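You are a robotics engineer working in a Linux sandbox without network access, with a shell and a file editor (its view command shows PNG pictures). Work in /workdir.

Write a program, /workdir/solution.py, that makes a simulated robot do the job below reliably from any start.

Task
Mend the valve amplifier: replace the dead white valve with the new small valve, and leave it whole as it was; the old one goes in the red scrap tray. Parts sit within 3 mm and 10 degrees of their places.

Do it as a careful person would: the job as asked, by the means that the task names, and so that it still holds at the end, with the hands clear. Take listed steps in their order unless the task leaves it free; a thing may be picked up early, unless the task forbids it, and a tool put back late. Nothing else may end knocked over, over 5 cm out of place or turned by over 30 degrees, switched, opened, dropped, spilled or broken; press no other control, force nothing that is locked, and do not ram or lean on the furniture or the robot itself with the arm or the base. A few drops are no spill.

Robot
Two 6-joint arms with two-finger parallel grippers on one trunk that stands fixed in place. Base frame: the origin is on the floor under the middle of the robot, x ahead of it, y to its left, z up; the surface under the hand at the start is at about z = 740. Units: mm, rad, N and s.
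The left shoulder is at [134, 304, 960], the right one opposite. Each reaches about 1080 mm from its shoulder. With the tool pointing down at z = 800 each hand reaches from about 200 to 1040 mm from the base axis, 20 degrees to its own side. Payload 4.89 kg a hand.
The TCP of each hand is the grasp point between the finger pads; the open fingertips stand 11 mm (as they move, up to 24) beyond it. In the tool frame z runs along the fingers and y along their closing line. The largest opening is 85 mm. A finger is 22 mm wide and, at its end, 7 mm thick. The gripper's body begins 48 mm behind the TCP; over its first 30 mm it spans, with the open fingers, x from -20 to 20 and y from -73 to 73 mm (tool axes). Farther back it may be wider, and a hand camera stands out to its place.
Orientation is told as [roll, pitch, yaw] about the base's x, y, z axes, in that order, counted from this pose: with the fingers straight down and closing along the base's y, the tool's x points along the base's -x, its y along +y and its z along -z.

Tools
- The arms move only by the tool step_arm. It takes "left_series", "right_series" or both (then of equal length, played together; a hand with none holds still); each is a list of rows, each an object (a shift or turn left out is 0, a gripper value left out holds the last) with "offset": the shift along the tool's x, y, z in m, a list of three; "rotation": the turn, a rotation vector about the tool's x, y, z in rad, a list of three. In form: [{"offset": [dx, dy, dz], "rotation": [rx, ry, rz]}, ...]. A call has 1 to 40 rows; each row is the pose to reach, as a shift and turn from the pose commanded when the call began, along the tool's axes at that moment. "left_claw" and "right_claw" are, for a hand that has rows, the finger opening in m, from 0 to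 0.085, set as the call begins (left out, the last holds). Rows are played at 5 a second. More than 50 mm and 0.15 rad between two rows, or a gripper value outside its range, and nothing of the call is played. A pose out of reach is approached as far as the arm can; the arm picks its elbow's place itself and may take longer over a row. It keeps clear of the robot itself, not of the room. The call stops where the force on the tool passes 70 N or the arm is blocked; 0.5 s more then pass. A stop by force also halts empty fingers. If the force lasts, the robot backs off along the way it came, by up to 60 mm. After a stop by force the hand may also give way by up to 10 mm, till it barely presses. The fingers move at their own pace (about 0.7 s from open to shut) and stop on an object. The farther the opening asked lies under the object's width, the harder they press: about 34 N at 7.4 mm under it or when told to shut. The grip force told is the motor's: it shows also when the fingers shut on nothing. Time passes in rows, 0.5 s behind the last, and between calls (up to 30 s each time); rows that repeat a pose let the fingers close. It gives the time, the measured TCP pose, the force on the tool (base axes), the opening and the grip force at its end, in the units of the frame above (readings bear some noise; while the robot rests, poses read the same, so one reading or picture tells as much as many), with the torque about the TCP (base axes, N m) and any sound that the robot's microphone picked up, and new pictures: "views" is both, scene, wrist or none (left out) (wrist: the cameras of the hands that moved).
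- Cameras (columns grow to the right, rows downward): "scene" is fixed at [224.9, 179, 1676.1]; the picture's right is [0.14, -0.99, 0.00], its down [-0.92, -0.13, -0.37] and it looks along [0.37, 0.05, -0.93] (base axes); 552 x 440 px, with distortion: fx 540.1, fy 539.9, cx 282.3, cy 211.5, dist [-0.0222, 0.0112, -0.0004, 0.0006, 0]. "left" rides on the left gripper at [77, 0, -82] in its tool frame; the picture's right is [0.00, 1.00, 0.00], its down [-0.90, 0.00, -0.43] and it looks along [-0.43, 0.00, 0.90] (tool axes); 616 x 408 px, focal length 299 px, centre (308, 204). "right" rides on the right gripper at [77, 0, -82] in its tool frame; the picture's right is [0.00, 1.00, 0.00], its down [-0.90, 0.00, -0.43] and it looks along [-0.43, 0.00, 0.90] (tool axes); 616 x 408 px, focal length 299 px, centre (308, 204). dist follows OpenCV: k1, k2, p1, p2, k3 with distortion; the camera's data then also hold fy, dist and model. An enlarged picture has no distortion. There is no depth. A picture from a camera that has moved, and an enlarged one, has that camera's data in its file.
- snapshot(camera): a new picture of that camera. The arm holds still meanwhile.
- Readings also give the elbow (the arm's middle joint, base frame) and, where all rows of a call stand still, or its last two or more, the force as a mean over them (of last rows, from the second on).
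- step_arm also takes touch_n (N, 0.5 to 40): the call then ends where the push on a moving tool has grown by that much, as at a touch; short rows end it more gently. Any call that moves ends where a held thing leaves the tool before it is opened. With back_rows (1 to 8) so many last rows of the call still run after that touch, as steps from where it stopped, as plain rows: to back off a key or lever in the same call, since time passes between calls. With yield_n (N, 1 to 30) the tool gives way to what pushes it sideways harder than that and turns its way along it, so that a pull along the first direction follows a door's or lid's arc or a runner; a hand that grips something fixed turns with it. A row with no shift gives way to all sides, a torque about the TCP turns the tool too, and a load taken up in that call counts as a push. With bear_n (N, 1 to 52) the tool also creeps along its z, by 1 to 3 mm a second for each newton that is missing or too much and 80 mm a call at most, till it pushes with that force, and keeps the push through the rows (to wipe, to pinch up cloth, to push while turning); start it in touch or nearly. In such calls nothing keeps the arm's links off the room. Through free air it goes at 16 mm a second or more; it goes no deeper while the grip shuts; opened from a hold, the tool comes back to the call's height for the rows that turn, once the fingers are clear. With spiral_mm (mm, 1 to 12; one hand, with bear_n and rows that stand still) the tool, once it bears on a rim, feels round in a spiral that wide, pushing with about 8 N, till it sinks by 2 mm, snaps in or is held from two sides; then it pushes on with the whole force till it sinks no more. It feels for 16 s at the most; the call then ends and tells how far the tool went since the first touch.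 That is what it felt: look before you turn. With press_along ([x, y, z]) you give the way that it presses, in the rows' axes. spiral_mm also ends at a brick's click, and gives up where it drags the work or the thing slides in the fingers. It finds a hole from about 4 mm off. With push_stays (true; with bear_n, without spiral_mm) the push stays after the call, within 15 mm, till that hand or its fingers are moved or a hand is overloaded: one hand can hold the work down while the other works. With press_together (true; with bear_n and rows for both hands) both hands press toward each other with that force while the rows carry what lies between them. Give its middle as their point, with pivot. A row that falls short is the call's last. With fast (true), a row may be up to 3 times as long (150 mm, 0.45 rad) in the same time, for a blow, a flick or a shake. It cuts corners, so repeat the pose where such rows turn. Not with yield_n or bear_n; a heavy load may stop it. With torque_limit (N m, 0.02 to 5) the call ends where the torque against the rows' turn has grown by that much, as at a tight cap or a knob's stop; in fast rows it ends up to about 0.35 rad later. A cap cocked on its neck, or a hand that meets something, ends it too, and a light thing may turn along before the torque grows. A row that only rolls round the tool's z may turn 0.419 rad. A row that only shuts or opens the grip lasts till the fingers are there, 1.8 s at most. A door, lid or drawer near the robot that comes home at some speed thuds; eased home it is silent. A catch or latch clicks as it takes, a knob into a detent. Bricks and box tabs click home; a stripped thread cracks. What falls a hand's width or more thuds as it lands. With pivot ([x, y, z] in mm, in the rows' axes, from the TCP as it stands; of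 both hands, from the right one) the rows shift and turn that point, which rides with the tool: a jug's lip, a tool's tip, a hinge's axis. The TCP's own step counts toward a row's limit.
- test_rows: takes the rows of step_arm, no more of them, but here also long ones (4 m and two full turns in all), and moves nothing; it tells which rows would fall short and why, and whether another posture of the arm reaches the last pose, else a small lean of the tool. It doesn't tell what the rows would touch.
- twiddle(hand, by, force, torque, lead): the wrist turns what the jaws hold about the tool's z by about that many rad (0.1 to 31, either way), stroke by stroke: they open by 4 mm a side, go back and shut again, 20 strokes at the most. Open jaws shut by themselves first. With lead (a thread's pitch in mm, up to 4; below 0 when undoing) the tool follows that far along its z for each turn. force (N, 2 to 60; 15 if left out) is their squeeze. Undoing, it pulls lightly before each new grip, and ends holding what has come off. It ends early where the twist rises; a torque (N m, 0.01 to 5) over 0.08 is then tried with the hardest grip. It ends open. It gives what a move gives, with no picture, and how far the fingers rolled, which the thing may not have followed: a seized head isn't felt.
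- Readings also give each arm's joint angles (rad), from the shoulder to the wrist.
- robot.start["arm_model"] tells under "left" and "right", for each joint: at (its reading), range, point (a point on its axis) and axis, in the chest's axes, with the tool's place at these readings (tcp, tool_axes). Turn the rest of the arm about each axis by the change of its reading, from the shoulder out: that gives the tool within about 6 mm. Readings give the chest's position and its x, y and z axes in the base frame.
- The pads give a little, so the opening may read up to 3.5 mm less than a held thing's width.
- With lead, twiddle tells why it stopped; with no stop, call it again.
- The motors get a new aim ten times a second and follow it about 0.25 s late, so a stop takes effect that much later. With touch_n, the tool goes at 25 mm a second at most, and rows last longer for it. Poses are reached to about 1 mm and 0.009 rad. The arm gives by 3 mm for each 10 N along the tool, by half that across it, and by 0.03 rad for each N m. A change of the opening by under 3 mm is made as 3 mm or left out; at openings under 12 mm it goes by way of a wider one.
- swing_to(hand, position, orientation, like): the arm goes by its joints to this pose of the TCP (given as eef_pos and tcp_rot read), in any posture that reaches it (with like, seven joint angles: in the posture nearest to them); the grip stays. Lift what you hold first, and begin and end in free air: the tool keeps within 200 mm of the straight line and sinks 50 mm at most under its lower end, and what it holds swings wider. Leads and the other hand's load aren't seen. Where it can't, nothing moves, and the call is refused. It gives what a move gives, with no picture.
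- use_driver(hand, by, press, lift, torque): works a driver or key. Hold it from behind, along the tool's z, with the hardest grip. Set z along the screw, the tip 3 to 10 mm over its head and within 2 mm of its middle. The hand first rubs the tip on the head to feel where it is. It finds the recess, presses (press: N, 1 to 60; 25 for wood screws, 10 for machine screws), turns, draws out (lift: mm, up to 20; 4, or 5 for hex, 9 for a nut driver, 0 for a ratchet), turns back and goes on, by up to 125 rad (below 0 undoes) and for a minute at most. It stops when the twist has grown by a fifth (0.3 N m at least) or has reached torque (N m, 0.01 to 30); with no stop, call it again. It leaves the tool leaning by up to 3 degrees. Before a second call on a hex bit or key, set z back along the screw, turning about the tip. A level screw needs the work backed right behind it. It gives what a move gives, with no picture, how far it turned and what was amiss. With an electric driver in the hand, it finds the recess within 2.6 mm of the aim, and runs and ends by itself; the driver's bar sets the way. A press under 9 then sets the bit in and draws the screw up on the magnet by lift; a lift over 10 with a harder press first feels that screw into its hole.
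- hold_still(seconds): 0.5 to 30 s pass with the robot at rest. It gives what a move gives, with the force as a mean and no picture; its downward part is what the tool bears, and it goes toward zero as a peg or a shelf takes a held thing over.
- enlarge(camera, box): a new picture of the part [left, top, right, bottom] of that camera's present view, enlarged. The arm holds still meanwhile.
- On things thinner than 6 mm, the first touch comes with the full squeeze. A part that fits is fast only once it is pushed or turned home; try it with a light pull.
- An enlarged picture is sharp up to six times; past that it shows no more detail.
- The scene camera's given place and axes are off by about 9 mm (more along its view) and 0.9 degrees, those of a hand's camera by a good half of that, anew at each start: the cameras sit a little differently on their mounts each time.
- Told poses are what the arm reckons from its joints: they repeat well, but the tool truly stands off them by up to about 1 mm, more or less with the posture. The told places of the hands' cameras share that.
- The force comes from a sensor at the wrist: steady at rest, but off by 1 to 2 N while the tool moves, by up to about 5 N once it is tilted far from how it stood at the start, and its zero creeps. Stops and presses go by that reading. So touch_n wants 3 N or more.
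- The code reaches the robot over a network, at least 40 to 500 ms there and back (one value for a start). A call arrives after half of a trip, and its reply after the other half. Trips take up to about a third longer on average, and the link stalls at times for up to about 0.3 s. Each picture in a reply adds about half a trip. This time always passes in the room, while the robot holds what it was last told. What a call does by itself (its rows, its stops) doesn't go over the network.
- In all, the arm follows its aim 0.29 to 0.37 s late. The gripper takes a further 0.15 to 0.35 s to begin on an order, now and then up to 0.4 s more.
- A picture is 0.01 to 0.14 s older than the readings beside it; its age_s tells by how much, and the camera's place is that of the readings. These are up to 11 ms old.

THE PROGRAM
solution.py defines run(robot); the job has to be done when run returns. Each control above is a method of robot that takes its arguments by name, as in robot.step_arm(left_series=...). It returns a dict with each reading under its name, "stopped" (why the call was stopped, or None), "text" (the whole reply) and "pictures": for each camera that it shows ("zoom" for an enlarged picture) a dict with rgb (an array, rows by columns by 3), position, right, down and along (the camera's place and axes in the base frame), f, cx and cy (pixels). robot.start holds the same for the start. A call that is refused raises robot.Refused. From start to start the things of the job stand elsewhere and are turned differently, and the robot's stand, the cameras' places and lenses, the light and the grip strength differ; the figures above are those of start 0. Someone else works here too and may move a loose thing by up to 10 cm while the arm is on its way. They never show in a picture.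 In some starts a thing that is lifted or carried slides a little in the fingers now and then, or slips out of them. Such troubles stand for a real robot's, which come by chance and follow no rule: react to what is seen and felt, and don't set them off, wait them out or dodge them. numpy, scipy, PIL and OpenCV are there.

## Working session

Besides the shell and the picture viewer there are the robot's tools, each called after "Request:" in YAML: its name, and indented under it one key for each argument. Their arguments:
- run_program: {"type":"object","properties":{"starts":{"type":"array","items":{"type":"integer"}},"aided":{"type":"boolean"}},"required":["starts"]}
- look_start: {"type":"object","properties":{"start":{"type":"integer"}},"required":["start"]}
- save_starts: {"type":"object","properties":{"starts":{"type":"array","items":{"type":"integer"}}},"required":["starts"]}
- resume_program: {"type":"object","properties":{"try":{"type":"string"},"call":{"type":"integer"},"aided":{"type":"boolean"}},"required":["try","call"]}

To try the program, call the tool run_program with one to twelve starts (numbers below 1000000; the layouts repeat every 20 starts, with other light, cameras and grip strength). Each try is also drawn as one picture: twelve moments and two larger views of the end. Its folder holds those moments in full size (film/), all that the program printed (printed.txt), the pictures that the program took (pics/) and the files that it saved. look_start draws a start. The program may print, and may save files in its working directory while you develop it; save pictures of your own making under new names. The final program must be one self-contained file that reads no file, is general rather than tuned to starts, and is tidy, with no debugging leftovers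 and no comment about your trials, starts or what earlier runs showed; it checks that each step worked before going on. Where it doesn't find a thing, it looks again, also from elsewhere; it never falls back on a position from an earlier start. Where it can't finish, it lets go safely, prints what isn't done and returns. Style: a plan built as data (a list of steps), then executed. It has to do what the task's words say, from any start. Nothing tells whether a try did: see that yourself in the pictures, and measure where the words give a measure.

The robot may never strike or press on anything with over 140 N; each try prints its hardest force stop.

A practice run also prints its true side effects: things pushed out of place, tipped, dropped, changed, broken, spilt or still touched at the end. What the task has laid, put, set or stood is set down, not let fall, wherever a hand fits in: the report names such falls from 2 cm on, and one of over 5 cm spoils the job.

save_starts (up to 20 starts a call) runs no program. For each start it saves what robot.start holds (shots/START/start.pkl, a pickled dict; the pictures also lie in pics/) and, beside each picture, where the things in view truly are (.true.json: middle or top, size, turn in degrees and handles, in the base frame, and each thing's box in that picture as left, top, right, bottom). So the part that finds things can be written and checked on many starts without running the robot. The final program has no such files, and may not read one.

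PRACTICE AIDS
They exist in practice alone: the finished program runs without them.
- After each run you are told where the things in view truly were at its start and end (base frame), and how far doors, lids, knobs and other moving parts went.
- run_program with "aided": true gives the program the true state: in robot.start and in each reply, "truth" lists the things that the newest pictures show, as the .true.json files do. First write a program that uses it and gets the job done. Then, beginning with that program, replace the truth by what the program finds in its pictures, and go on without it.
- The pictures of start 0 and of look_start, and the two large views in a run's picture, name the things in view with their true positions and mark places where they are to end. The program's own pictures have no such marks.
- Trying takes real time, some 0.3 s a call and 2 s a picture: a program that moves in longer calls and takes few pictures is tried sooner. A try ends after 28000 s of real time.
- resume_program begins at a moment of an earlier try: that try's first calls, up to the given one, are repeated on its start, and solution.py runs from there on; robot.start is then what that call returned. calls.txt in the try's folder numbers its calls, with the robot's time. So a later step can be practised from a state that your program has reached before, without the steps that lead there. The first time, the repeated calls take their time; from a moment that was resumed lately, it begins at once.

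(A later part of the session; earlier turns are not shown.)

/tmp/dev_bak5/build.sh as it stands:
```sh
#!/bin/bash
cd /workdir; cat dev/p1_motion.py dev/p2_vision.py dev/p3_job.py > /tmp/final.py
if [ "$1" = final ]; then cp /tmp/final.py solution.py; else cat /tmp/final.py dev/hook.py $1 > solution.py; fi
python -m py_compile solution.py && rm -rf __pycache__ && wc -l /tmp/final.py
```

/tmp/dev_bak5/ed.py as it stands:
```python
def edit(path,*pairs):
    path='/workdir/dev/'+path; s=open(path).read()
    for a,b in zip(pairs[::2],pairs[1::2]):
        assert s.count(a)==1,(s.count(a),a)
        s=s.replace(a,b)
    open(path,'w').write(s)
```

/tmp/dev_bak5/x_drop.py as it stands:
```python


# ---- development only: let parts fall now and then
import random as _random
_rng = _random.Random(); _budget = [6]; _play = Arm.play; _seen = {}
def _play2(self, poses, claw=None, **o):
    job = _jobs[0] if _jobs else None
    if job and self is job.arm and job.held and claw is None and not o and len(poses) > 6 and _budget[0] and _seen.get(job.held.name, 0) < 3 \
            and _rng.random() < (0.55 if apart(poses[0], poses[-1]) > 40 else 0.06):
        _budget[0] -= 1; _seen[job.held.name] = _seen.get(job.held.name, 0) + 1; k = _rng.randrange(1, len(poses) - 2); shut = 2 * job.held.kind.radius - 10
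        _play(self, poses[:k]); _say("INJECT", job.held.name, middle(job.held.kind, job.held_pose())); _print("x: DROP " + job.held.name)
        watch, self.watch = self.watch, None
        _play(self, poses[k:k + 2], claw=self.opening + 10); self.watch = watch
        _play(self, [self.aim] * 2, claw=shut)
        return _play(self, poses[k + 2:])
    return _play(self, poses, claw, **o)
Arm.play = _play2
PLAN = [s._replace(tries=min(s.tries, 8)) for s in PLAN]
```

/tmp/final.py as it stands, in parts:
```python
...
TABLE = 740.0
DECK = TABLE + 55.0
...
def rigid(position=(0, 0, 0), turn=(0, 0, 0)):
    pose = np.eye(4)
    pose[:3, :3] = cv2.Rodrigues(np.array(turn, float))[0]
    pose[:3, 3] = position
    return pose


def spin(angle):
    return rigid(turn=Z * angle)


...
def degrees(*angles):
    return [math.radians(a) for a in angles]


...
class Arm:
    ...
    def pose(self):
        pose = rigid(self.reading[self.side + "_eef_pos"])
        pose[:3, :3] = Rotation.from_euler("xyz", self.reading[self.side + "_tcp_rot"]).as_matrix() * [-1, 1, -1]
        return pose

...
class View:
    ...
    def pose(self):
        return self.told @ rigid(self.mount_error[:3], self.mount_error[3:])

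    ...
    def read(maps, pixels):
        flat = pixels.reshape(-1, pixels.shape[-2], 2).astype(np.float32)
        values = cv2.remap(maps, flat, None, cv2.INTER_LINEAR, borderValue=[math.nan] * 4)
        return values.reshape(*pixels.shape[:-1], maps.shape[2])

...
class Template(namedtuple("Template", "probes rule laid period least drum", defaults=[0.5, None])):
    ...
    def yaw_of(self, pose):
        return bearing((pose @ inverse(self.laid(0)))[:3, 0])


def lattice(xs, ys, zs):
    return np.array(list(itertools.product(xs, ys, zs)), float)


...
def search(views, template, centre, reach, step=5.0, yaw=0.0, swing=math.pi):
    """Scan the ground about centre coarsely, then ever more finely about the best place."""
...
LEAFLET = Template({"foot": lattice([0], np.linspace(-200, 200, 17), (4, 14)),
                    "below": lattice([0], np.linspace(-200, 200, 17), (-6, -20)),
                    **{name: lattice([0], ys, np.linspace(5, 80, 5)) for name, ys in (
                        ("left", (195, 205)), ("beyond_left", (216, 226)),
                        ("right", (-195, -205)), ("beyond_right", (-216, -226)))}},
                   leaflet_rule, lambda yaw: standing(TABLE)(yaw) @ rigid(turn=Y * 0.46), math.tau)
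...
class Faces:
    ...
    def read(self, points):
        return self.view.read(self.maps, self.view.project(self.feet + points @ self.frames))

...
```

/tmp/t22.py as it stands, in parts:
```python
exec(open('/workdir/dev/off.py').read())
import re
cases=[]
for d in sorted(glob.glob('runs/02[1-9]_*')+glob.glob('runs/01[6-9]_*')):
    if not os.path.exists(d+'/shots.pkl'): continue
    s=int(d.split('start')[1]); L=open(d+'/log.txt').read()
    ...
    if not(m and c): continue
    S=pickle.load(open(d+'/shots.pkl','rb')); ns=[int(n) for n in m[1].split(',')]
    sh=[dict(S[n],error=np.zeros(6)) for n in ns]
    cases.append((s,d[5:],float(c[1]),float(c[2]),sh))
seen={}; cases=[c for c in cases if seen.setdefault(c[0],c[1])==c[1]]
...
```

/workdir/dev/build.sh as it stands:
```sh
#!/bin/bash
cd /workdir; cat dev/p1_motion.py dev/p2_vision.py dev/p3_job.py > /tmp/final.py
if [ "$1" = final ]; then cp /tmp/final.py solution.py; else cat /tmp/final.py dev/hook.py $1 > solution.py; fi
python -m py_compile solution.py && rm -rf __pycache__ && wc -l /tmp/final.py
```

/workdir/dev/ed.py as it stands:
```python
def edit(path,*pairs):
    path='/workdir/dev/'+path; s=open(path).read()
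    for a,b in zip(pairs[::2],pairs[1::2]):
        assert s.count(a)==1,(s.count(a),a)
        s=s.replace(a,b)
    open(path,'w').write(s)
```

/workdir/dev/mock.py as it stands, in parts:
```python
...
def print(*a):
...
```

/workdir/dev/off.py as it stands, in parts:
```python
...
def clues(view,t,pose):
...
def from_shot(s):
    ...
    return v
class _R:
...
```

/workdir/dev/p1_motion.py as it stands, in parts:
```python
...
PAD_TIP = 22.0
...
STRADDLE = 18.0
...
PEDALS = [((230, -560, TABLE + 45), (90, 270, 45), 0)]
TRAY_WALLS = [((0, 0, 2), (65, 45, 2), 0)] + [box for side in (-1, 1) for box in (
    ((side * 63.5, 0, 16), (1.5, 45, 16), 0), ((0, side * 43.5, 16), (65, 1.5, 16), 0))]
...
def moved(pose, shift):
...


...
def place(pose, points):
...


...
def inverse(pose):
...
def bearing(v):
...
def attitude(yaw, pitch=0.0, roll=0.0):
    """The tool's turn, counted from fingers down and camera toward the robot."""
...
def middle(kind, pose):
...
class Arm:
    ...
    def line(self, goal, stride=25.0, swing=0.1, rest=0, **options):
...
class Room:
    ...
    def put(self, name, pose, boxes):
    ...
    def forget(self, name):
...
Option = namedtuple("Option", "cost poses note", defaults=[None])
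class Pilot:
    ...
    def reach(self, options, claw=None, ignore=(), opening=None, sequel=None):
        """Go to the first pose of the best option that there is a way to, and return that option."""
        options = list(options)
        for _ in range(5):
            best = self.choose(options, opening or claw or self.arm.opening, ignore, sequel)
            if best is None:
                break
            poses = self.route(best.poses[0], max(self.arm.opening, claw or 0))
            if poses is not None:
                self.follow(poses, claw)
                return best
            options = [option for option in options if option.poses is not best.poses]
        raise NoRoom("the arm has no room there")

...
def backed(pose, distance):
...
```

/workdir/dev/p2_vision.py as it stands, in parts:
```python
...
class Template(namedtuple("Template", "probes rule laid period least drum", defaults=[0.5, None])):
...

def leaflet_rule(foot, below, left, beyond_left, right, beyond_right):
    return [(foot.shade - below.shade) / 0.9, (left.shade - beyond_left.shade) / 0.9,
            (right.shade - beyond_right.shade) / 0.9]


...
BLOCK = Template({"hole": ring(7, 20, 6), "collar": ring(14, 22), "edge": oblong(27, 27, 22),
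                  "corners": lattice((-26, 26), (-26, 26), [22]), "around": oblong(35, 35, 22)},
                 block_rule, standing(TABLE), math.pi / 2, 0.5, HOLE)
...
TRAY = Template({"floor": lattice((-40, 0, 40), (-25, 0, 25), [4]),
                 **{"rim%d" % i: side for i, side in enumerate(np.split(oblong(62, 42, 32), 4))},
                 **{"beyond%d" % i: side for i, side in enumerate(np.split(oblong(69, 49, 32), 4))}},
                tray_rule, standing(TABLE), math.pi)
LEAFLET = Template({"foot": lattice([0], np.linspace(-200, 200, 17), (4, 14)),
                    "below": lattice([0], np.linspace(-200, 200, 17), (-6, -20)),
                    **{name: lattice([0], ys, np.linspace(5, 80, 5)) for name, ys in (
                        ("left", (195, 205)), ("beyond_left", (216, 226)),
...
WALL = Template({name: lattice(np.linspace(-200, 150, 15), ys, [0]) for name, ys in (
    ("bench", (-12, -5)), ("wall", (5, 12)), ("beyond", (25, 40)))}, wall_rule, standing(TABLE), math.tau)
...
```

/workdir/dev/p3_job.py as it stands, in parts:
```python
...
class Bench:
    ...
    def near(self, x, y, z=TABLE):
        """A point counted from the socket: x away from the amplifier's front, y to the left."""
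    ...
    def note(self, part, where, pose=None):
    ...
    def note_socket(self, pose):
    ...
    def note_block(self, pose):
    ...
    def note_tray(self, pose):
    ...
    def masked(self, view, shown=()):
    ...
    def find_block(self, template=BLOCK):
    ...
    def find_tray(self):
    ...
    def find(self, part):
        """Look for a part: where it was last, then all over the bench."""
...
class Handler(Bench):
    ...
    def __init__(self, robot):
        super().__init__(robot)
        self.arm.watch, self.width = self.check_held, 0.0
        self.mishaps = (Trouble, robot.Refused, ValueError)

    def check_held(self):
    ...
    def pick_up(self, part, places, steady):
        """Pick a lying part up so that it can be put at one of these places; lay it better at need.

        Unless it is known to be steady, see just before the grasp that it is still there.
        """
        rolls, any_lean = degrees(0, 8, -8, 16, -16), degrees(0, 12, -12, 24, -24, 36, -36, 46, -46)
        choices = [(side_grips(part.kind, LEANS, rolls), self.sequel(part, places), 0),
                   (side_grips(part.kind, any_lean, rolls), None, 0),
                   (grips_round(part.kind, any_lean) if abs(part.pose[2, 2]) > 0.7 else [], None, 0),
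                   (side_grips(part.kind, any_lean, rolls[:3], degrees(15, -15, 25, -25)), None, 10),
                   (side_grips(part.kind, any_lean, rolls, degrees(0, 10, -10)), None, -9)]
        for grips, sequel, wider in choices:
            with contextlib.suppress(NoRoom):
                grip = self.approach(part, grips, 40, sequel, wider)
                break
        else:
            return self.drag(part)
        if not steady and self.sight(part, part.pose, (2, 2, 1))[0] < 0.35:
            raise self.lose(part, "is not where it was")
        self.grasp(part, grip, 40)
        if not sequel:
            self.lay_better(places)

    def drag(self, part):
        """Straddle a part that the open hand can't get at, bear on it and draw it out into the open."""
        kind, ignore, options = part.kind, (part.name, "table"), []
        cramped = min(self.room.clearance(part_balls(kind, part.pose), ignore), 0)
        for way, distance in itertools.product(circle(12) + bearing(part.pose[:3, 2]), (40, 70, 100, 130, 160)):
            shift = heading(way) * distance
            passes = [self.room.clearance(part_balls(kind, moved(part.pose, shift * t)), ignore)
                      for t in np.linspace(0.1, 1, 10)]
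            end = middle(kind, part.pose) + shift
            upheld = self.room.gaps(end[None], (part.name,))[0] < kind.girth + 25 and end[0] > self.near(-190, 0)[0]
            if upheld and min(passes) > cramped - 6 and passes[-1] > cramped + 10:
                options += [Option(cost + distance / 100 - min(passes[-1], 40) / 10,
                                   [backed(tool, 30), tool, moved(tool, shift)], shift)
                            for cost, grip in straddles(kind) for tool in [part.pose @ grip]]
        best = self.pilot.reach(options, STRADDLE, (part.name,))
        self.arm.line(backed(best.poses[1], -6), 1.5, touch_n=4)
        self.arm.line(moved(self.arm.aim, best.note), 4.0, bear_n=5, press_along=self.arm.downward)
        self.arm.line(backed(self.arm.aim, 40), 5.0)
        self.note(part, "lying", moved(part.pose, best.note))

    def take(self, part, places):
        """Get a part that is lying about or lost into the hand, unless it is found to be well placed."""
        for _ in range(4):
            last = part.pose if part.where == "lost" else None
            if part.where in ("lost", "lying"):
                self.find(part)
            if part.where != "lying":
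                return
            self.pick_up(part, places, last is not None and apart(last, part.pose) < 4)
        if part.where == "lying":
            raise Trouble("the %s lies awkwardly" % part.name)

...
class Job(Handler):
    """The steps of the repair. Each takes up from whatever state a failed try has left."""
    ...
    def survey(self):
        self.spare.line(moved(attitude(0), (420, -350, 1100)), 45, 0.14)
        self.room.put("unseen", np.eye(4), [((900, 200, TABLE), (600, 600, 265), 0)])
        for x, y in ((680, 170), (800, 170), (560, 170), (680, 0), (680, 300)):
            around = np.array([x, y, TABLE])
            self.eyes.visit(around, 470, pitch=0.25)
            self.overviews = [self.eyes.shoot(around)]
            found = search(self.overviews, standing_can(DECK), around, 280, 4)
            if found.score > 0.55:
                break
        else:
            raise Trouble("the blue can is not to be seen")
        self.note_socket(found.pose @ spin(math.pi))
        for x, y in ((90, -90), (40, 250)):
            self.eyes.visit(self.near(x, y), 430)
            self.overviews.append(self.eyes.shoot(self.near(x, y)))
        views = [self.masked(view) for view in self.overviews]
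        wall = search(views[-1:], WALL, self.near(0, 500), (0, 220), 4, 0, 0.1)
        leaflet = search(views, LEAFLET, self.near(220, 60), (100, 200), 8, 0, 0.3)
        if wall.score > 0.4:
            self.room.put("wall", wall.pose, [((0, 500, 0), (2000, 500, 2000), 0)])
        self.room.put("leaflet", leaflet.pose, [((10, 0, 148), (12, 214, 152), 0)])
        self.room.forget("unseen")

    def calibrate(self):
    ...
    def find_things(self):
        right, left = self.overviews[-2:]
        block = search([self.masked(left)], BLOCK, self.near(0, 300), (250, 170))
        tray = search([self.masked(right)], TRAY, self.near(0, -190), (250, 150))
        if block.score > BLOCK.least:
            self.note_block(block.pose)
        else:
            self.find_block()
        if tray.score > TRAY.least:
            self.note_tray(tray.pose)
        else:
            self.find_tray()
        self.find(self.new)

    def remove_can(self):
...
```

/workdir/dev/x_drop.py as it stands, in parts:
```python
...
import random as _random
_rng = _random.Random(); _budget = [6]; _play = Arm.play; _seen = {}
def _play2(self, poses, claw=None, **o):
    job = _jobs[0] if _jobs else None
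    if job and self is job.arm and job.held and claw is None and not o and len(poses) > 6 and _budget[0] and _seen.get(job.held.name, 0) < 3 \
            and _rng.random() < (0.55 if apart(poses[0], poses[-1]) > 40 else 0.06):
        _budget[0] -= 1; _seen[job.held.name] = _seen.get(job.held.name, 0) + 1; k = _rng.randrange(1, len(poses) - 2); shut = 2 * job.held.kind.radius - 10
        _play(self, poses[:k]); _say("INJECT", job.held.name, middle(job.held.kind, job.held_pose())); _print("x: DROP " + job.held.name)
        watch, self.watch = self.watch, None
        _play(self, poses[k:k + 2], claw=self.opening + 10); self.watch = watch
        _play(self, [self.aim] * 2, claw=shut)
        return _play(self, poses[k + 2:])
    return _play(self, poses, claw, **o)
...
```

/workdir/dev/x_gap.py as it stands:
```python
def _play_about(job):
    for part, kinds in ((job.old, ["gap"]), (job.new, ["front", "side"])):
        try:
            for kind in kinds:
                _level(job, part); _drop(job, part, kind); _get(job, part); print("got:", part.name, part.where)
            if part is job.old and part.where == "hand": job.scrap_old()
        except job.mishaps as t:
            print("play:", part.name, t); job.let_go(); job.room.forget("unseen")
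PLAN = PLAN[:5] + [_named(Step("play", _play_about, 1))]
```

```bash
cd /workdir && sed -i 's/dict(S\[n\],error=np.zeros(6))/S[n]/; s/cases.append((s,d\[5:\],float(c\[1\]),float(c\[2\]),sh))/t=re.search(r"floor [\\d.]+ \\[ *([-\\d.]+) +([-\\d.]+).*\\] (-?\\d+)",L); cases.append((s,d[5:],float(c[1]),float(c[2]),sh,[float(x) for x in t.groups()]))/' /tmp/t22.py && python /tmp/t22.py && cat > /tmp/t24.py <<'EOF'
exec(open('/workdir/dev/off.py').read())
cases=pickle.load(open('/tmp/leaf.pkl','rb'))
def rule(below, ground, beyond_left, left, beyond_right, right, **feet):
    paler = [[foot.shade - mat.shade + 2 * (foot.warm - mat.warm) for foot in feet.values()] for mat in (below, ground)]
    return [*(np.array(paler[0]) / 0.7), *(np.array(paler[1]) / 0.45 - 1), (left.shade - beyond_left.shade) / 0.6, (right.shade - beyond_right.shade) / 0.6]
W=np.linspace(-200,200,17); P=dict(LEAFLET.probes); del P['foot']
T=LEAFLET._replace(probes={**P,'foot0':lattice([0],np.linspace(-200,-30,9),(4,14)),'foot1':lattice([0],np.linspace(30,200,9),(4,14)),'ground':lattice([0],W,(-35,-50,-65))},rule=rule)
r=_R(); r.start=pickle.load(open('/workdir/shots/0/start.pkl','rb'))
half=int(sys.argv[1])
for s,name,sx,sy,sh,t in sorted(cases,key=lambda c:c[0]%20):
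    if s%2!=half: continue
    j=Job(r); j.note_socket(rigid((sx,sy,DECK))@spin(math.pi)); j.note_tray(rigid((t[0],t[1],TABLE),Z*math.radians(t[2]))); vs=[j.masked(from_shot(x)) for x in sh]
    f=search(vs,T,j.near(220,60),(100,200),8,0,0.3)
    far=search(vs,T,f.pose[:3,3]+X*110,(60,120),8,0,0.3)
    cl=np.nanmean([clues(v,T,f.pose) for v in vs],axis=0)
    print(s%20,s,'%.2f %.0f %.0f %.0f (%.2f)'%(f.score,f.pose[0,3]-sx,f.pose[1,3]-sy,math.degrees(T.yaw_of(f.pose)),far.score),''.join('-' if np.isnan(c) else str(int(max(c,0)*10)) for c in cl),flush=True)
EOF
(python /tmp/t24.py 0 > /tmp/a.txt 2>/dev/null & python /tmp/t24.py 1 > /tmp/b.txt 2>/dev/null; wait); cat /tmp/a.txt /tmp/b.txt | sort -n | awk '{k=$1; $1=""; a[k]=a[k]" |"$0} END{for(i=0;i<20;i++) print i,a[i]}'
```

```text
50
0  | 20 0.77 216 74 1 (0.52) 886587 | 200 0.76 217 70 1 (0.47) 887587 | 220 0.77 218 71 1 (0.45) 987587
1  | 1 0.86 165 60 0 (0.37) 989886 | 201 0.80 165 60 -1 (0.33) 779886 | 221 0.82 165 61 -1 (0.32) 779896
2  | 202 0.73 236 68 -2 (0.51) 886576 | 222 0.74 234 68 -3 (0.51) 885677 | 42 0.75 235 67 -2 (0.51) 885588
3  | 203 0.76 192 102 8 (0.36) 887686 | 223 0.76 191 99 8 (0.30) 885787 | 23 0.76 191 98 8 (0.31) 887667
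4  | 204 0.66 206 126 1 (0.36) 884566 | 224 0.80 206 126 2 (0.19) 887777 | 4 0.74 206 128 2 (0.31) 887585 | 44 0.69 204 125 2 (0.32) 884577
5  | 205 0.80 195 -17 -10 (0.36) 887689 | 45 0.79 194 -18 -10 (0.32) 887697 | 5 0.77 195 -18 -9 (0.28) 887587
6  | 206 0.74 198 141 4 (0.23) 887477 | 226 0.61 201 133 5 (0.43) 884445 | 26 0.71 198 140 4 (0.34) 987376
7  | 207 0.60 160 -37 -3 (0.31) 86728- | 227 0.59 162 -34 -3 (0.24) 87727- | 27 0.60 159 -37 -3 (0.23) 87727-
8  | 208 0.74 255 -27 -2 (0.30) 885597 | 8 0.75 252 -28 -1 (0.53) 886597
9  | 209 0.75 243 50 4 (0.38) 885587 | 49 0.75 240 51 3 (0.37) 886587
10  | 210 0.77 246 122 6 (0.51) 886688 | 30 0.79 247 120 5 (0.27) 887678
11  | 211 0.77 186 50 -7 (0.45) 887677 | 31 0.79 185 51 -7 (0.45) 887787 | 51 0.71 186 49 -7 (0.23) 887377
12  | 212 0.70 202 161 8 (0.42) 877376 | 52 0.74 201 160 6 (0.26) 987577
13  | 13 0.79 180 150 -3 (0.41) 888777 | 213 0.77 182 151 -3 (0.39) 887676
14  | 14 0.72 248 -63 2 (0.43) 88769- | 214 0.69 246 -65 2 (0.33) 88669-
15  | 15 0.77 223 99 13 (0.22) 887587 | 215 0.79 223 100 13 (0.19) 887598
16  | 216 0.74 200 134 -6 (0.34) 887576 | 36 0.77 200 134 -6 (0.13) 887676
17  | 217 0.76 200 158 9 (0.45) 867587 | 57 0.76 200 156 10 (0.48) 877487
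18  | 18 0.78 181 120 3 (-0.04) 887786 | 218 0.78 183 119 3 (0.17) 887786
19  | 219 0.84 156 73 1 (-0.01) 988797 | 59 0.83 155 77 1 (0.15) 889886
```

```bash
cd /workdir && W=165 dev/lg 029_start227 182 222 | grep -v "search\|align\|reach cost 0.[0-4]\|hunt" | head -40; for s in 214 224 226; do n=$(grep -m1 INJECT runs/029_start$s/log.txt | cut -c2-4); echo == $s; W=150 dev/lg 029_start$s $n $((n+22)) | grep -v "search\|align\|reach cost 0.[0-4]\|hunt\|note dead valve lost" | head -14; done
```

```text
182 reach cost 1.49 [646.1 16.8 883.5] z[18 17 -97] x[-97 20 -15]
185 note dead valve lying mid [694.2 34.2 756. ] z[100. -1. 0.]
187 arm 25 {'touch_n': 4} [677.2, 25.6, 800.4] [0.171, 0, -0.009] F [-0.6, -1.2, -0.2] o 18.0 stopped in row 15 (left hand): TOUCH
188 truth dead [695, 19, 756] -95.0 92
190 note dead valve lying mid [534.2 35.4 756. ] z[100. -1. 0.]
190 PRINT play: the dead valve lies awkwardly
190 note dead valve lost mid [534.2 35.4 756. ] z[100. -1. 0.]
203 reach cost 1.06 [663. -65.4 851.6] z[19 49 -85] x[-31 -79 -52]
205 reach cost 1.12 [644.3 29.8 877.1] z[24 6 -97] x[-76 64 -15]
207 reach cost 0.76 [717. 47.6 883.5] z[-34 -20 -92] x[-94 0 34]
208 note dead valve lying mid [695.9 19. 755.8] z[100. 5. 1.]
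209 reach cost 3.03 [722.4 0.7 825. ] z[-21 26 -94] x[-98 -11 19]
213 truth dead [695, 19, 756] -94.0 92
213 held dead valve in tool [53. 0. 29.5] z[-98 0 -21] x[20 27 -94]
214 held dead valve in tool [53.4 0.8 28.7] z[-98 0 -19] x[19 27 -94]
215 truth dead [695, 19, 796] -94.0 92
216 held dead valve in tool [53.7 0.9 28.6] z[-98 0 -18] x[17 27 -95]
217 truth dead [526, 346, 812] 58.0 91
217 reach cost 2.26 [513.6 354.2 829.4] z[16 -9 -98] x[85 -49 18]
218 held dead valve in tool [53.6 0.6 28.4] z[-98 0 -18] x[17 27 -95]
219 truth dead [526, 346, 811] 58.0 91
220 arm 26 {'touch_n': 5} [513.8, 353.8, 774.2] [0.001, 0.176, 2.62] F [0.2, 0.8, 1.4] o 28.6 stopped in row 20 (left hand): TOUCH
220 truth dead [526, 346, 756] 58.0 91
221 truth dead [526, 346, 756] 56.0 92
221 note dead valve lying mid [526.2 345.9 756. ] z[-87. 50. 0.]
222 note dead valve lost mid [526.2 345.9 756. ] z[-87. 50. 0.]
== 214
79 truth dead [620, -19, 819] -93.0 85
79 reach cost 0.61 [630.6 -19.4 835.3] z[0 0 -100] x[-100 0 0]
79 INJECT dead valve gap
80 truth dead [632, -21, 756] -91.0 92
84 reach cost 1.00 [580. -30.3 880.8] z[24 -6 -97] x[-76 -64 -15]
89 note dead valve lying mid [631.7 -22. 758.2] z[100. -3. 3.]
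90 reach cost -1.67 [596.4 1.2 818.3] z[51 -31 -80] x[-86 -15 -49]
91 arm 24 {'touch_n': 4} [613.7, -9.9, 791.9] [-0.405, -0.513, 0.168] F [0, -0.2, -1.4] o 18.5 stopped in row 24 (left hand): TOUCH
91 truth dead [634, -22, 756] -88.0 90
92 truth dead [624, 0, 756] -80.0 92
93 note dead valve lying mid [572.2 14.7 758.2] z[100. -3. 3.]
99 note dead valve lying mid [623.3 -1.4 756.4] z[100. 9. -0.]
100 reach cost 3.43 [656.6 10.8 822.6] z[-32 -16 -94] x[-94 -4 33]
== 224
77 truth dead [574, -18, 818] 92.0 91
77 INJECT dead valve gap
78 truth dead [582, -20, 756] 94.0 92
87 note dead valve lying mid [583.6 -16.3 755.7] z[-99. -2. -15.]
88 reach cost -1.54 [571.3 5.1 814.2] z[15 -34 -93] x[-99 -2 -15]
89 arm 25 {'touch_n': 4} [575.6, -4.2, 789.3] [-0.347, -0.148, 0.018] F [-0.2, -0.7, 1.5] o 18.0 stopped in row 22 (left hand): TOUCH
89 truth dead [582, -19, 756] 94.0 92
90 truth dead [524, 10, 756] 78.0 92
91 truth dead [523, 11, 756] 77.0 92
91 note dead valve lying mid [522.3 17.5 755.7] z[-99. -2. -15.]
97 note dead valve lying mid [522.6 11.4 757.4] z[-96. 29. 0.]
98 reach cost 1.86 [464.3 20.7 813.5] z[65 -8 -76] x[-71 31 -64]
== 226
84 truth dead [684, 82, 816] 90.0 90
84 reach cost 1.84 [674.5 82.1 825.4] z[0 0 -100] x[100 0 0]
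84 INJECT dead valve gap
85 truth dead [693, 84, 773] 5.0 129
85 truth red scrap tray [704, 24, 756] -80.0 0
87 reach cost 0.71 [739.4 82.1 941.4] z[-25 0 -97] x[-97 0 25]
91 reach cost 1.15 [644. 92.3 905.4] z[15 -3 -99] x[-97 20 -15]
94 note dead valve lying mid [693.9 84.2 774.4] z[-81. -2. -59.]
95 reach cost 2.23 [702.5 61.2 855.5] z[7 31 -95] x[-97 -20 -14]
96 truth dead [692, 84, 772] 0.0 124
96 truth red scrap tray [704, 23, 756] -80.0 0
97 truth dead [673, 84, 756] -79.0 92
97 truth red scrap tray [584, 16, 756] -84.0 0
98 note dead valve lying mid [534. 80.5 774.4] z[-81. -2. -59.]
```

```bash
cd /workdir && cat > /tmp/e3.py <<'EOF'
import sys; sys.path.insert(0, '/workdir/dev')
from ed import edit
edit('p2_vision.py',
'''def leaflet_rule(foot, below, left, beyond_left, right, beyond_right):
    return [(foot.shade - below.shade) / 0.9, (left.shade - beyond_left.shade) / 0.9,
            (right.shade - beyond_right.shade) / 0.9]
''',
'''def leaflet_rule(below, ground, left, beyond_left, right, beyond_right, **feet):
    def paler(mat):
        return np.array([foot.shade - mat.shade + 2 * (foot.warm - mat.warm) for foot in feet.values()])

    return [*paler(below) / 0.7, *paler(ground) / 0.45 - 1,
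            (left.shade - beyond_left.shade) / 0.6, (right.shade - beyond_right.shade) / 0.6]
''',
'''LEAFLET = Template({"foot": lattice([0], np.linspace(-200, 200, 17), (4, 14)),
                    "below": lattice([0], np.linspace(-200, 200, 17), (-6, -20)),
''',
'''LEAFLET = Template({"left_foot": lattice([0], np.linspace(30, 200, 9), (4, 14)),
                    "right_foot": lattice([0], np.linspace(-200, -30, 9), (4, 14)),
                    "below": lattice([0], np.linspace(-200, 200, 17), (-6, -20)),
                    "ground": lattice([0], np.linspace(-200, 200, 17), (-35, -50, -65)),
''')
edit('p3_job.py',
'''        views = [self.masked(view) for view in self.overviews]
        wall = search(views[-1:], WALL, self.near(0, 500), (0, 220), 4, 0, 0.1)
        leaflet = search(views, LEAFLET, self.near(220, 60), (100, 200), 8, 0, 0.3)
        if wall.score > 0.4:
            self.room.put("wall", wall.pose, [((0, 500, 0), (2000, 500, 2000), 0)])
        self.room.put("leaflet", leaflet.pose, [((10, 0, 148), (12, 214, 152), 0)])
        self.room.forget("unseen")
''',
'''        wall = search([self.masked(self.overviews[-1])], WALL, self.near(0, 500), (0, 220), 4, 0, 0.1)
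        if wall.score > 0.4:
            self.room.put("wall", wall.pose, [((0, 500, 0), (2000, 500, 2000), 0)])
        self.room.put("leaflet", moved(LEAFLET.laid(0), self.near(140, 60, 0)), LEAFLET_SHEET)
        self.room.forget("unseen")
''',
'''        right, left = self.overviews[-2:]
        block = search([self.masked(left)], BLOCK, self.near(0, 300), (250, 170))
        tray = search([self.masked(right)], TRAY, self.near(0, -190), (250, 150))
        if block.score > BLOCK.least:
            self.note_block(block.pose)
        else:
            self.find_block()
        if tray.score > TRAY.least:
            self.note_tray(tray.pose)
        else:
            self.find_tray()
        self.find(self.new)
''',
'''        def views():
            return [self.masked(view, ["leaflet"]) for view in self.overviews]

        block = search(views()[2:], BLOCK, self.near(0, 300), (250, 170))
        tray = search(views()[1:2], TRAY, self.near(0, -190), (250, 150))
        if block.score > BLOCK.least:
            self.note_block(block.pose)
        if tray.score > TRAY.least:
            self.note_tray(tray.pose)
        self.room.put("leaflet", search(views(), LEAFLET, self.near(220, 60), (100, 200), 8, 0, 0.3).pose, LEAFLET_SHEET)
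        if self.block is None:
            self.find_block()
        if self.tray is None:
            self.find_tray()
        self.find(self.new)
''',
'''        else:
            return self.drag(part)
''',
'''        else:
            beside_tray = np.all(np.abs(place(inverse(self.tray), middle(part.kind, part.pose))[:2]) < TRAY_HALF + 35)
            return self.shift_tray(part) if beside_tray and not self.tray_shifted else self.drag(part)
''',
'''    def drag(self, part):''',
'''    def shift_tray(self, part):
        """Put the fingers in the tray and draw it a little away from a part that is wedged beside it."""
        spot = place(inverse(self.tray), middle(part.kind, part.pose))[:2]
        side = np.argmax(np.abs(spot) - TRAY_HALF)
        way, self.tray_shifted = -np.sign(spot[side]) * self.tray[:3, side], True
        tools = [moved(attitude(bearing(way) + turn, pitch), self.tray[:3, 3] + Z * (PAD_TIP + 16))
                 for turn in degrees(90, -90) for pitch in degrees(0, 15, -15)]
        best = self.pilot.reach([Option(0, [moved(tool, Z * 40), tool, moved(tool, way * (TRAY_HALF[side] + 18))])
                                 for tool in tools], STRADDLE, ["tray"])
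        if not self.arm.line(best.poses[1], 4.0, touch_n=6):
            self.arm.line(best.poses[2], 4.0, touch_n=8)
        self.arm.line(moved(self.arm.aim, Z * 45 - way * 6), 5.0)
        self.find_tray()

    def drag(self, part):''',
'''                options += [Option(cost + distance / 100 - min(passes[-1], 40) / 10,
                                   [backed(tool, 30), tool, moved(tool, shift)], shift)
                            for cost, grip in straddles(kind) for tool in [part.pose @ grip]]
        best = self.pilot.reach(options, STRADDLE, (part.name,))
        self.arm.line(backed(best.poses[1], -6), 1.5, touch_n=4)
        self.arm.line(moved(self.arm.aim, best.note), 4.0, bear_n=5, press_along=self.arm.downward)
        self.arm.line(backed(self.arm.aim, 40), 5.0)
        self.note(part, "lying", moved(part.pose, best.note))
''',
'''                options += [Option(cost + distance / 100 - min(passes[-1], 40) / 10 + self.dice.random(),
                                   [backed(tool, 30), tool, *(moved(tool, shift * t - Z * 8) for t in (0.5, 1))], shift)
                            for cost, grip in straddles(kind) for tool in [part.pose @ grip]]
        best = self.pilot.reach(options, STRADDLE, [part.name], STRADDLE + 8)
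        self.arm.line(backed(best.poses[1], -6), 1.5, touch_n=4)
        if np.linalg.norm((self.arm.pose - best.poses[1])[:3, 3]) < 8:
            self.arm.line(moved(self.arm.aim, best.note), 4.0, bear_n=5, press_along=self.arm.downward)
            self.note(part, "lying", moved(part.pose, best.note))
        self.arm.line(backed(self.arm.aim, 40), 5.0)
''',
'''        self.arm.watch, self.width = self.check_held, 0.0
''',
'''        self.arm.watch, self.width = self.check_held, 0.0
        self.dice, self.tray_shifted = np.random.default_rng(0), False
''',
'''        for _ in range(4):
            last = part.pose''', '''        for _ in range(5):
            last = part.pose''')
edit('p1_motion.py',
'''TRAY_WALLS = [''', '''LEAFLET_SHEET = [((10, 0, 148), (12, 214, 152), 0)]
TRAY_HALF = np.array([65.0, 45.0])
TRAY_WALLS = [''')
EOF
python /tmp/e3.py; awk 'length>120' dev/p*.py; grep -n "leaflet\|LEAFLET" dev/mock.py
```

```text
        self.room.put("leaflet", search(views(), LEAFLET, self.near(220, 60), (100, 200), 8, 0, 0.3).pose, LEAFLET_SHEET)
41:    k=list(t.probes)[0]; return {'rim':'can','body':'can','base':'valve','hole':'block','floor':'tray','foot':'leaflet','bench':'wall'}[k]
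46:        if kd in('leaflet','wall'): return Find(.9,P)
101:    b,by=g('valve block'); t,ty=g('red scrap tray') if 'red scrap tray' in T else g('scrap tray'); v,vy=g('new small valve'); l,ly=g('valve leaflet') if 'valve leaflet' in T else (S+[290,60,0],-1.57); vy-=math.radians(78)
111:    W['leaflet']=moved(LEAFLET.laid(ly+math.pi/2),(l[0]-66,l[1],0))
```

```bash
cd /workdir && cat > /tmp/e4.py <<'EOF'
import sys; sys.path.insert(0, '/workdir/dev')
from ed import edit
edit('p3_job.py',
'''        self.room.put("leaflet", moved(LEAFLET.laid(0), self.near(140, 60, 0)), LEAFLET_SHEET)
''', '',
'''        self.room.put("leaflet", search(views(), LEAFLET, self.near(220, 60), (100, 200), 8, 0, 0.3).pose, LEAFLET_SHEET)
''',
'''        leaflet = search(views(), LEAFLET, self.near(220, 60), (100, 200), 8, 0, 0.3)
        self.room.put("leaflet", leaflet.pose, LEAFLET_SHEET)
''')
edit('mock.py', "'foot':'leaflet'", "'left_foot':'leaflet'")
EOF
python /tmp/e4.py; dev/mk 0-9 10-19; sed -i 's/(job.old, \["gap"\]), (job.new, \["front", "side"\])/(job.old, ["gap"]),/' dev/x_gap.py; dev/build.sh "dev/x_play.py dev/x_gap.py"
```

```text
1802 /tmp/final.py
```

Request:
run_program:
  starts: [226,227,239]
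  aided: true

```text
start 226: the program ran to its end; ended at 301 s after 123 calls; force stops 0; side effects: none; picture: runs/030_start226/film.png
truly, at the start (base frame, mm): big power valve middle [625.0, 332.0, 848.0], turned -90.0 degrees; big power valve middle [625.0, 392.0, 848.0], turned -90.0 degrees; new small valve middle [751.0, 545.0, 756.0], turned -177.0 degrees; blue shielding can middle [625.0, 215.0, 841.0], turned -90.0 degrees; dead white valve middle [625.0, 215.0, 839.0], turned -90.0 degrees; scrap tray top [704.0, 27.0, 744.0], turned -80.0 degrees; red jack plug middle [594.0, -111.0, 747.0], turned 179.0 degrees; yellow jack plug middle [638.0, -93.0, 747.0], turned 179.0 degrees; green jack plug middle [682.0, -109.0, 747.0], turned 179.0 degrees; red scrap tray middle [704.0, 27.0, 756.0], turned -80.0 degrees; purple jack plug middle [726.0, -99.0, 747.0], turned 179.0 degrees; valve block middle [610.0, 503.0, 751.0], turned -106.0 degrees; valve amplifier chassis middle [656.0, 270.0, 803.0], turned -90.0 degrees
truly, at the end (base frame, mm): big power valve middle [625.0, 332.0, 848.0], turned -90.0 degrees; big power valve middle [625.0, 392.0, 848.0], turned -90.0 degrees; new small valve middle [751.0, 545.0, 756.0], turned -177.0 degrees; blue shielding can middle [475.0, 260.0, 786.0], turned -90.0 degrees; dead white valve middle [705.0, 26.0, 760.0], turned 100.0 degrees; scrap tray top [704.0, 27.0, 744.0], turned -80.0 degrees; red scrap tray middle [704.0, 27.0, 756.0], turned -80.0 degrees; purple jack plug middle [726.0, -99.0, 747.0], turned 179.0 degrees; green jack plug middle [682.0, -109.0, 747.0], turned 179.0 degrees; yellow jack plug middle [638.0, -93.0, 747.0], turned 179.0 degrees; red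 jack plug middle [594.0, -111.0, 747.0], turned 179.0 degrees; valve amplifier chassis middle [656.0, 270.0, 803.0], turned -90.0 degrees; pedalboard middle [858.0, -310.0, 781.0], turned -90.0 degrees; valve leaflet middle [916.0, 364.0, 873.0], turned -85.0 degrees; patch plan card middle [1019.0, -310.0, 883.0], turned -90.0 degrees
x: DROP dead valve gap
play: the dead valve did not come between the fingers
got: dead valve hand
The valve is replaced.

start 227: the program ran to its end; ended at 286 s after 134 calls; force stops 0; side effects: none; picture: runs/030_start227/film.png
truly, at the start (base frame, mm): big power valve middle [675.0, 282.0, 848.0], turned -90.0 degrees; big power valve middle [675.0, 342.0, 848.0], turned -90.0 degrees; new small valve middle [710.0, 562.0, 756.0], turned 55.0 degrees; blue shielding can middle [675.0, 165.0, 841.0], turned -90.0 degrees; dead white valve middle [675.0, 165.0, 839.0], turned -90.0 degrees; scrap tray top [715.0, -25.0, 744.0], turned -76.0 degrees; red jack plug middle [644.0, -161.0, 747.0], turned 179.0 degrees; yellow jack plug middle [688.0, -143.0, 747.0], turned 179.0 degrees; red scrap tray middle [715.0, -25.0, 756.0], turned -76.0 degrees; green jack plug middle [732.0, -159.0, 747.0], turned 179.0 degrees; purple jack plug middle [776.0, -149.0, 747.0], turned 179.0 degrees; valve block middle [618.0, 462.0, 751.0], turned -92.0 degrees; valve leaflet middle [926.0, 115.0, 873.0], turned -92.0 degrees; valve amplifier chassis middle [706.0, 220.0, 803.0], turned -90.0 degrees
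truly, at the end (base frame, mm): big power valve middle [675.0, 282.0, 848.0], turned -90.0 degrees; big power valve middle [675.0, 342.0, 848.0], turned -90.0 degrees; new small valve middle [710.0, 562.0, 756.0], turned 55.0 degrees; blue shielding can middle [525.0, 210.0, 786.0], turned -90.0 degrees; dead white valve middle [728.0, -76.0, 760.0], turned 100.0 degrees; scrap tray top [726.0, -68.0, 744.0], turned -80.0 degrees; red scrap tray middle [726.0, -68.0, 756.0], turned -80.0 degrees; purple jack plug middle [776.0, -149.0, 747.0], turned 179.0 degrees; green jack plug middle [732.0, -159.0, 747.0], turned 179.0 degrees; yellow jack plug middle [690.0, -153.0, 747.0], turned 170.0 degrees; red jack plug middle [644.0, -161.0, 747.0], turned 179.0 degrees; valve leaflet middle [926.0, 115.0, 873.0], turned -92.0 degrees; valve amplifier chassis middle [706.0, 220.0, 803.0], turned -90.0 degrees; pedalboard middle [908.0, -360.0, 781.0], turned -90.0 degrees; patch plan card middle [1069.0, -360.0, 883.0], turned -90.0 degrees
x: DROP dead valve gap
got: dead valve hand
The valve is replaced.

start 239: the program ran to its end; ended at 427 s after 186 calls; force stops 0; side effects: none; picture: runs/030_start239/film.png
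truly, at the start (base frame, mm): big power valve middle [725.0, 232.0, 848.0], turned -90.0 degrees; big power valve middle [725.0, 292.0, 848.0], turned -90.0 degrees; new small valve middle [596.0, 266.0, 756.0], turned 169.0 degrees; blue shielding can middle [725.0, 115.0, 841.0], turned -90.0 degrees; dead white valve middle [725.0, 115.0, 839.0], turned -90.0 degrees; scrap tray top [717.0, -82.0, 744.0], turned -89.0 degrees; red scrap tray middle [717.0, -82.0, 756.0], turned -89.0 degrees; valve block middle [756.0, 435.0, 751.0], turned -89.0 degrees; valve amplifier chassis middle [756.0, 170.0, 803.0], turned -90.0 degrees; red jack plug middle [694.0, -211.0, 747.0], turned 179.0 degrees; yellow jack plug middle [738.0, -193.0, 747.0], turned 179.0 degrees; green jack plug middle [782.0, -209.0, 747.0], turned 179.0 degrees
truly, at the end (base frame, mm): big power valve middle [725.0, 232.0, 848.0], turned -90.0 degrees; big power valve middle [725.0, 292.0, 848.0], turned -90.0 degrees; new small valve middle [596.0, 266.0, 756.0], turned 169.0 degrees; blue shielding can middle [574.0, 160.0, 786.0], turned -90.0 degrees; dead white valve middle [713.0, -116.0, 760.0], turned 92.0 degrees; scrap tray top [717.0, -123.0, 744.0], turned -89.0 degrees; red scrap tray middle [717.0, -123.0, 756.0], turned -89.0 degrees; yellow jack plug middle [738.0, -202.0, 747.0], turned 178.0 degrees; red jack plug middle [694.0, -211.0, 747.0], turned 179.0 degrees; green jack plug middle [782.0, -209.0, 747.0], turned 179.0 degrees; purple jack plug middle [826.0, -199.0, 747.0], turned 179.0 degrees; valve amplifier chassis middle [756.0, 170.0, 803.0], turned -90.0 degrees; pedalboard middle [958.0, -410.0, 781.0], turned -90.0 degrees; valve leaflet middle [975.0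, 193.0, 873.0], turned -89.0 degrees
x: DROP dead valve gap
play: the dead valve did not come between the fingers
play: the dead valve did not come between the fingers
play: the dead valve did not come between the fingers
play: the dead valve did not come between the fingers
got: dead valve hand
The valve is replaced.
```

```bash
cd /workdir && for s in 239; do n=$(grep -m1 INJECT runs/030_start$s/log.txt | cut -c2-4); echo == $s; W=160 dev/lg 030_start$s $n 175 all | grep -v "search\|align\|reach cost 0.[0-4]\|hunt\|note dead valve lost\|0.085}\|pinpoint" | awk '!/reach cost/ || $4>1.7' | head -75; done
```

```text
== 239
87 arm 20 {} [688.1, -16.7, 826.4] [0.005, 0.003, -3.14] F [-0.5, 0, -0.6] o 28.3 
87 truth dead [700, -17, 816] 89.0 93
87 INJECT dead valve gap
88 arm 3 {'left_claw': 0.048} [688, -16.7, 826.5] [0.005, 0.003, -3.14] F [-0.4, -0.3, -0.3] o 47.9 
88 truth dead [702, -17, 756] 92.0 92
89 arm 10 {} [688.1, -16.9, 876.3] [0.005, 0.003, -3.14] F [0.3, 0, -1.2] o 47.9 
97 note dead valve lying mid [703.2 -15.9 762.4] z[-98. 2. -21.]
98 arm 5 {'left_claw': 0.018} [716.3, -78.9, 818.2] [0.002, 0, 0.023] F [0.3, -0.3, 0.1] o 17.6 
99 arm 11 {'touch_n': 6} [716.1, -78.9, 777.5] [0.002, 0, 0.023] F [0.2, 0, -0.1] o 17.6 
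100 arm 16 {'touch_n': 8} [717.6, -141.6, 778.1] [0.003, 0, 0.014] F [0.2, 0.2, -0.5] o 17.6 
100 truth red scrap tray [717, -122, 756] -89.0 0
101 arm 10 {} [717.3, -135.5, 823.1] [0.002, 0, 0.014] F [-0.1, 0, -0.5] o 17.9 
101 truth red scrap tray [717, -123, 756] -89.0 0
109 note dead valve lying mid [701.6 -17.4 756.3] z[-100. -4. -0.]
110 arm 22 {'left_claw': 0.058} [642, -45.8, 814.8] [-0.165, 0.622, -2.757] F [0.1, 2.1, -0.7] o 58.5 
110 reach cost 5.11 [642. -45.7 814.9] z[47 37 -80] x[75 30 58]
112 arm 2 {} [648.9, -40.3, 803.3] [-0.176, 0.623, -2.771] F [-0.2, 1.8, -0.9] o 58.5 
113 arm 9 {'touch_n': 10} [667.9, -25, 770.7] [-0.176, 0.623, -2.771] F [0.1, 1.7, -0.7] o 58.5 
114 arm 3 {'left_claw': 0.019} [666.8, -28.6, 772.7] [-0.159, 0.623, -2.772] F [-1.5, -6.5, 1.6] o 33.6 
114 truth dead [703, -19, 756] 96.0 91
115 arm 3 {'left_claw': 0.048} [666.2, -30.3, 773.6] [-0.149, 0.621, -2.777] F [0.9, 1.7, -0.7] o 48.4 
115 truth dead [703, -20, 756] 98.0 92
116 arm 6 {} [643.9, -42.4, 812.3] [-0.189, 0.628, -2.752] F [0.6, 1.6, -0.6] o 48.4 
116 PRINT play: the dead valve did not come between the fingers
124 note dead valve lying mid [703.5 -19.8 755.9] z[-99. -14. -1.]
125 arm 21 {'left_claw': 0.058} [667.1, -30.8, 820.6] [0, 0.22, -2.564] F [0.4, 0.5, -0.3] o 58.5 
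125 reach cost 4.11 [666.5 -31. 820.1] z[19 12 -98] x[82 53 22]
126 arm 2 {} [668.7, -29.7, 805.6] [0, 0.22, -2.564] F [0.7, 0.6, 0.1] o 58.5 
127 arm 9 {'touch_n': 10} [676.2, -24.5, 766.5] [0, 0.22, -2.562] F [-0.2, 0.1, -0.5] o 58.5 
128 arm 3 {'left_claw': 0.019} [675.5, -27.9, 767] [0.008, 0.213, -2.585] F [-0.7, -9.2, 0.5] o 35.3 
128 truth dead [705, -20, 756] 99.0 93
129 arm 3 {'left_claw': 0.048} [675.3, -27.9, 767.2] [0.011, 0.211, -2.58] F [0.6, 0.1, -0.3] o 47.9 
129 truth dead [706, -22, 756] 101.0 92
130 arm 6 {} [667.7, -28.9, 819.5] [-0.002, 0.222, -2.557] F [0.3, 0.6, -0.5] o 47.9 
130 PRINT play: the dead valve did not come between the fingers
138 note dead valve lying mid [705.8 -21.8 756.4] z[-98. -21. -0.]
139 arm 21 {'left_claw': 0.058} [670.3, -34.8, 820.2] [0.005, 0.215, -2.496] F [0.4, 0.1, 0.1] o 58.0 
139 reach cost 4.16 [670.1 -35.2 820.8] z[17 13 -98] x[78 59 21]
140 arm 2 {} [672.1, -33.6, 806.3] [0.006, 0.213, -2.496] F [0.3, 0.1, 0] o 58.0 
141 arm 9 {'touch_n': 10} [679.4, -27.8, 766.8] [0.006, 0.213, -2.496] F [0.5, 0.7, -0.3] o 58.0 
142 arm 3 {'left_claw': 0.019} [679.1, -31, 767.6] [0.012, 0.211, -2.51] F [0.3, -8.1, 0.1] o 36.1 
142 truth dead [707, -22, 756] 103.0 92
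143 arm 3 {'left_claw': 0.048} [678.4, -31, 768.2] [0.014, 0.21, -2.511] F [0.2, 0, -0.4] o 47.6 
143 truth dead [707, -23, 756] 105.0 92
144 arm 6 {} [671, -33.9, 820.6] [-0.009, 0.215, -2.491] F [0.1, 0.2, -0.3] o 47.9 
144 PRINT play: the dead valve did not come between the fingers
152 note dead valve lying mid [707.1 -23.2 756.7] z[-96. -27. 1.]
153 arm 20 {'left_claw': 0.058} [673.5, -38.6, 821.5] [-0.007, 0.206, -2.433] F [0.9, 0, 0.1] o 58.5 
153 reach cost 4.12 [673.1 -38.6 821.6] z[15 13 -98] x[75 64 20]
154 arm 2 {} [675.5, -36.5, 807] [-0.007, 0.206, -2.433] F [0.5, -0.5, 0.1] o 58.5 
155 arm 9 {'touch_n': 10} [681, -31.3, 767.1] [0, 0.199, -2.431] F [0.4, 0.4, 0] o 58.5 
156 arm 3 {'left_claw': 0.019} [680.9, -34.5, 767.8] [0.005, 0.197, -2.454] F [0.8, -8, -0.2] o 35.6 
156 truth dead [708, -24, 756] 107.0 92
157 arm 3 {'left_claw': 0.048} [681.2, -34.7, 768.1] [0.005, 0.197, -2.454] F [0.4, 0.1, -0.1] o 48.4 
157 truth dead [710, -24, 756] 108.0 92
158 arm 6 {} [673.4, -36.5, 821.4] [-0.007, 0.206, -2.426] F [0.8, 0.2, 0.1] o 48.4 
158 PRINT play: the dead valve did not come between the fingers
166 note dead valve lying mid [709.8 -24.4 756. ] z[-95. -32. -0.]
167 arm 11 {'left_claw': 0.048} [638.5, -40.4, 811.7] [-0.184, -0.691, 0.442] F [0.4, 1.4, 0.3] o 48.4 
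167 reach cost 4.53 [638.4 -40.4 811.8] z[65 11 -76] x[-69 -33 -64]
168 arm 2 {} [647.7, -38.6, 800.8] [-0.183, -0.689, 0.442] F [0, 0.9, -0.3] o 48.4 
169 arm 9 {'touch_n': 10} [673.4, -34.3, 770.2] [-0.183, -0.695, 0.45] F [-1.9, 0.2, 1.1] o 48.4 
170 arm 3 {'left_claw': 0.019} [673.4, -34.3, 770.6] [-0.183, -0.695, 0.45] F [0.1, 1.2, 2.2] o 28.8 
170 truth dead [710, -24, 756] 109.0 92
170 held dead valve in tool [-52. -0. 63.3] z[76 0 -64] x[-64 -14 -76]
171 held dead valve in tool [-53.5 -0.6 64. ] z[76 0 -65] x[-64 -14 -75]
172 arm 9 {} [673.9, -34.3, 810.5] [-0.183, -0.693, 0.45] F [0.1, 1.8, 0.1] o 28.8 
172 truth dead [711, -24, 795] 109.0 92
173 held dead valve in tool [-53.3 -0.3 66.1] z[73 0 -68] x[-67 -14 -73]
173 PRINT got: dead valve hand
174 arm 5 {} [675.3, -122.3, 816.7] [0, -0.751, 0.009] F [-0.3, 1.8, 0.5] o 28.8 
174 truth dead [714, -122, 803] 90.0 95
175 truth dead [714, -122, 804] 90.0 95
175 held dead valve in tool [-53.6 0.5 66.3] z[74 0 -67] x[-67 -14 -73]
```

```bash
cd /workdir && sed -i 's/TRAY_HALF\[side\] + 18/TRAY_HALF[side] + 10/' dev/p3_job.py && sed -i 's/^PLAN = \[s._replace.*//; s/_budget = \[6\]/_budget = [4]/; s/_seen.get(job.held.name, 0) < 3/_seen.get(job.held.name, 0) < 2/' dev/x_drop.py && dev/build.sh dev/x_drop.py
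```

```text
1802 /tmp/final.py
```

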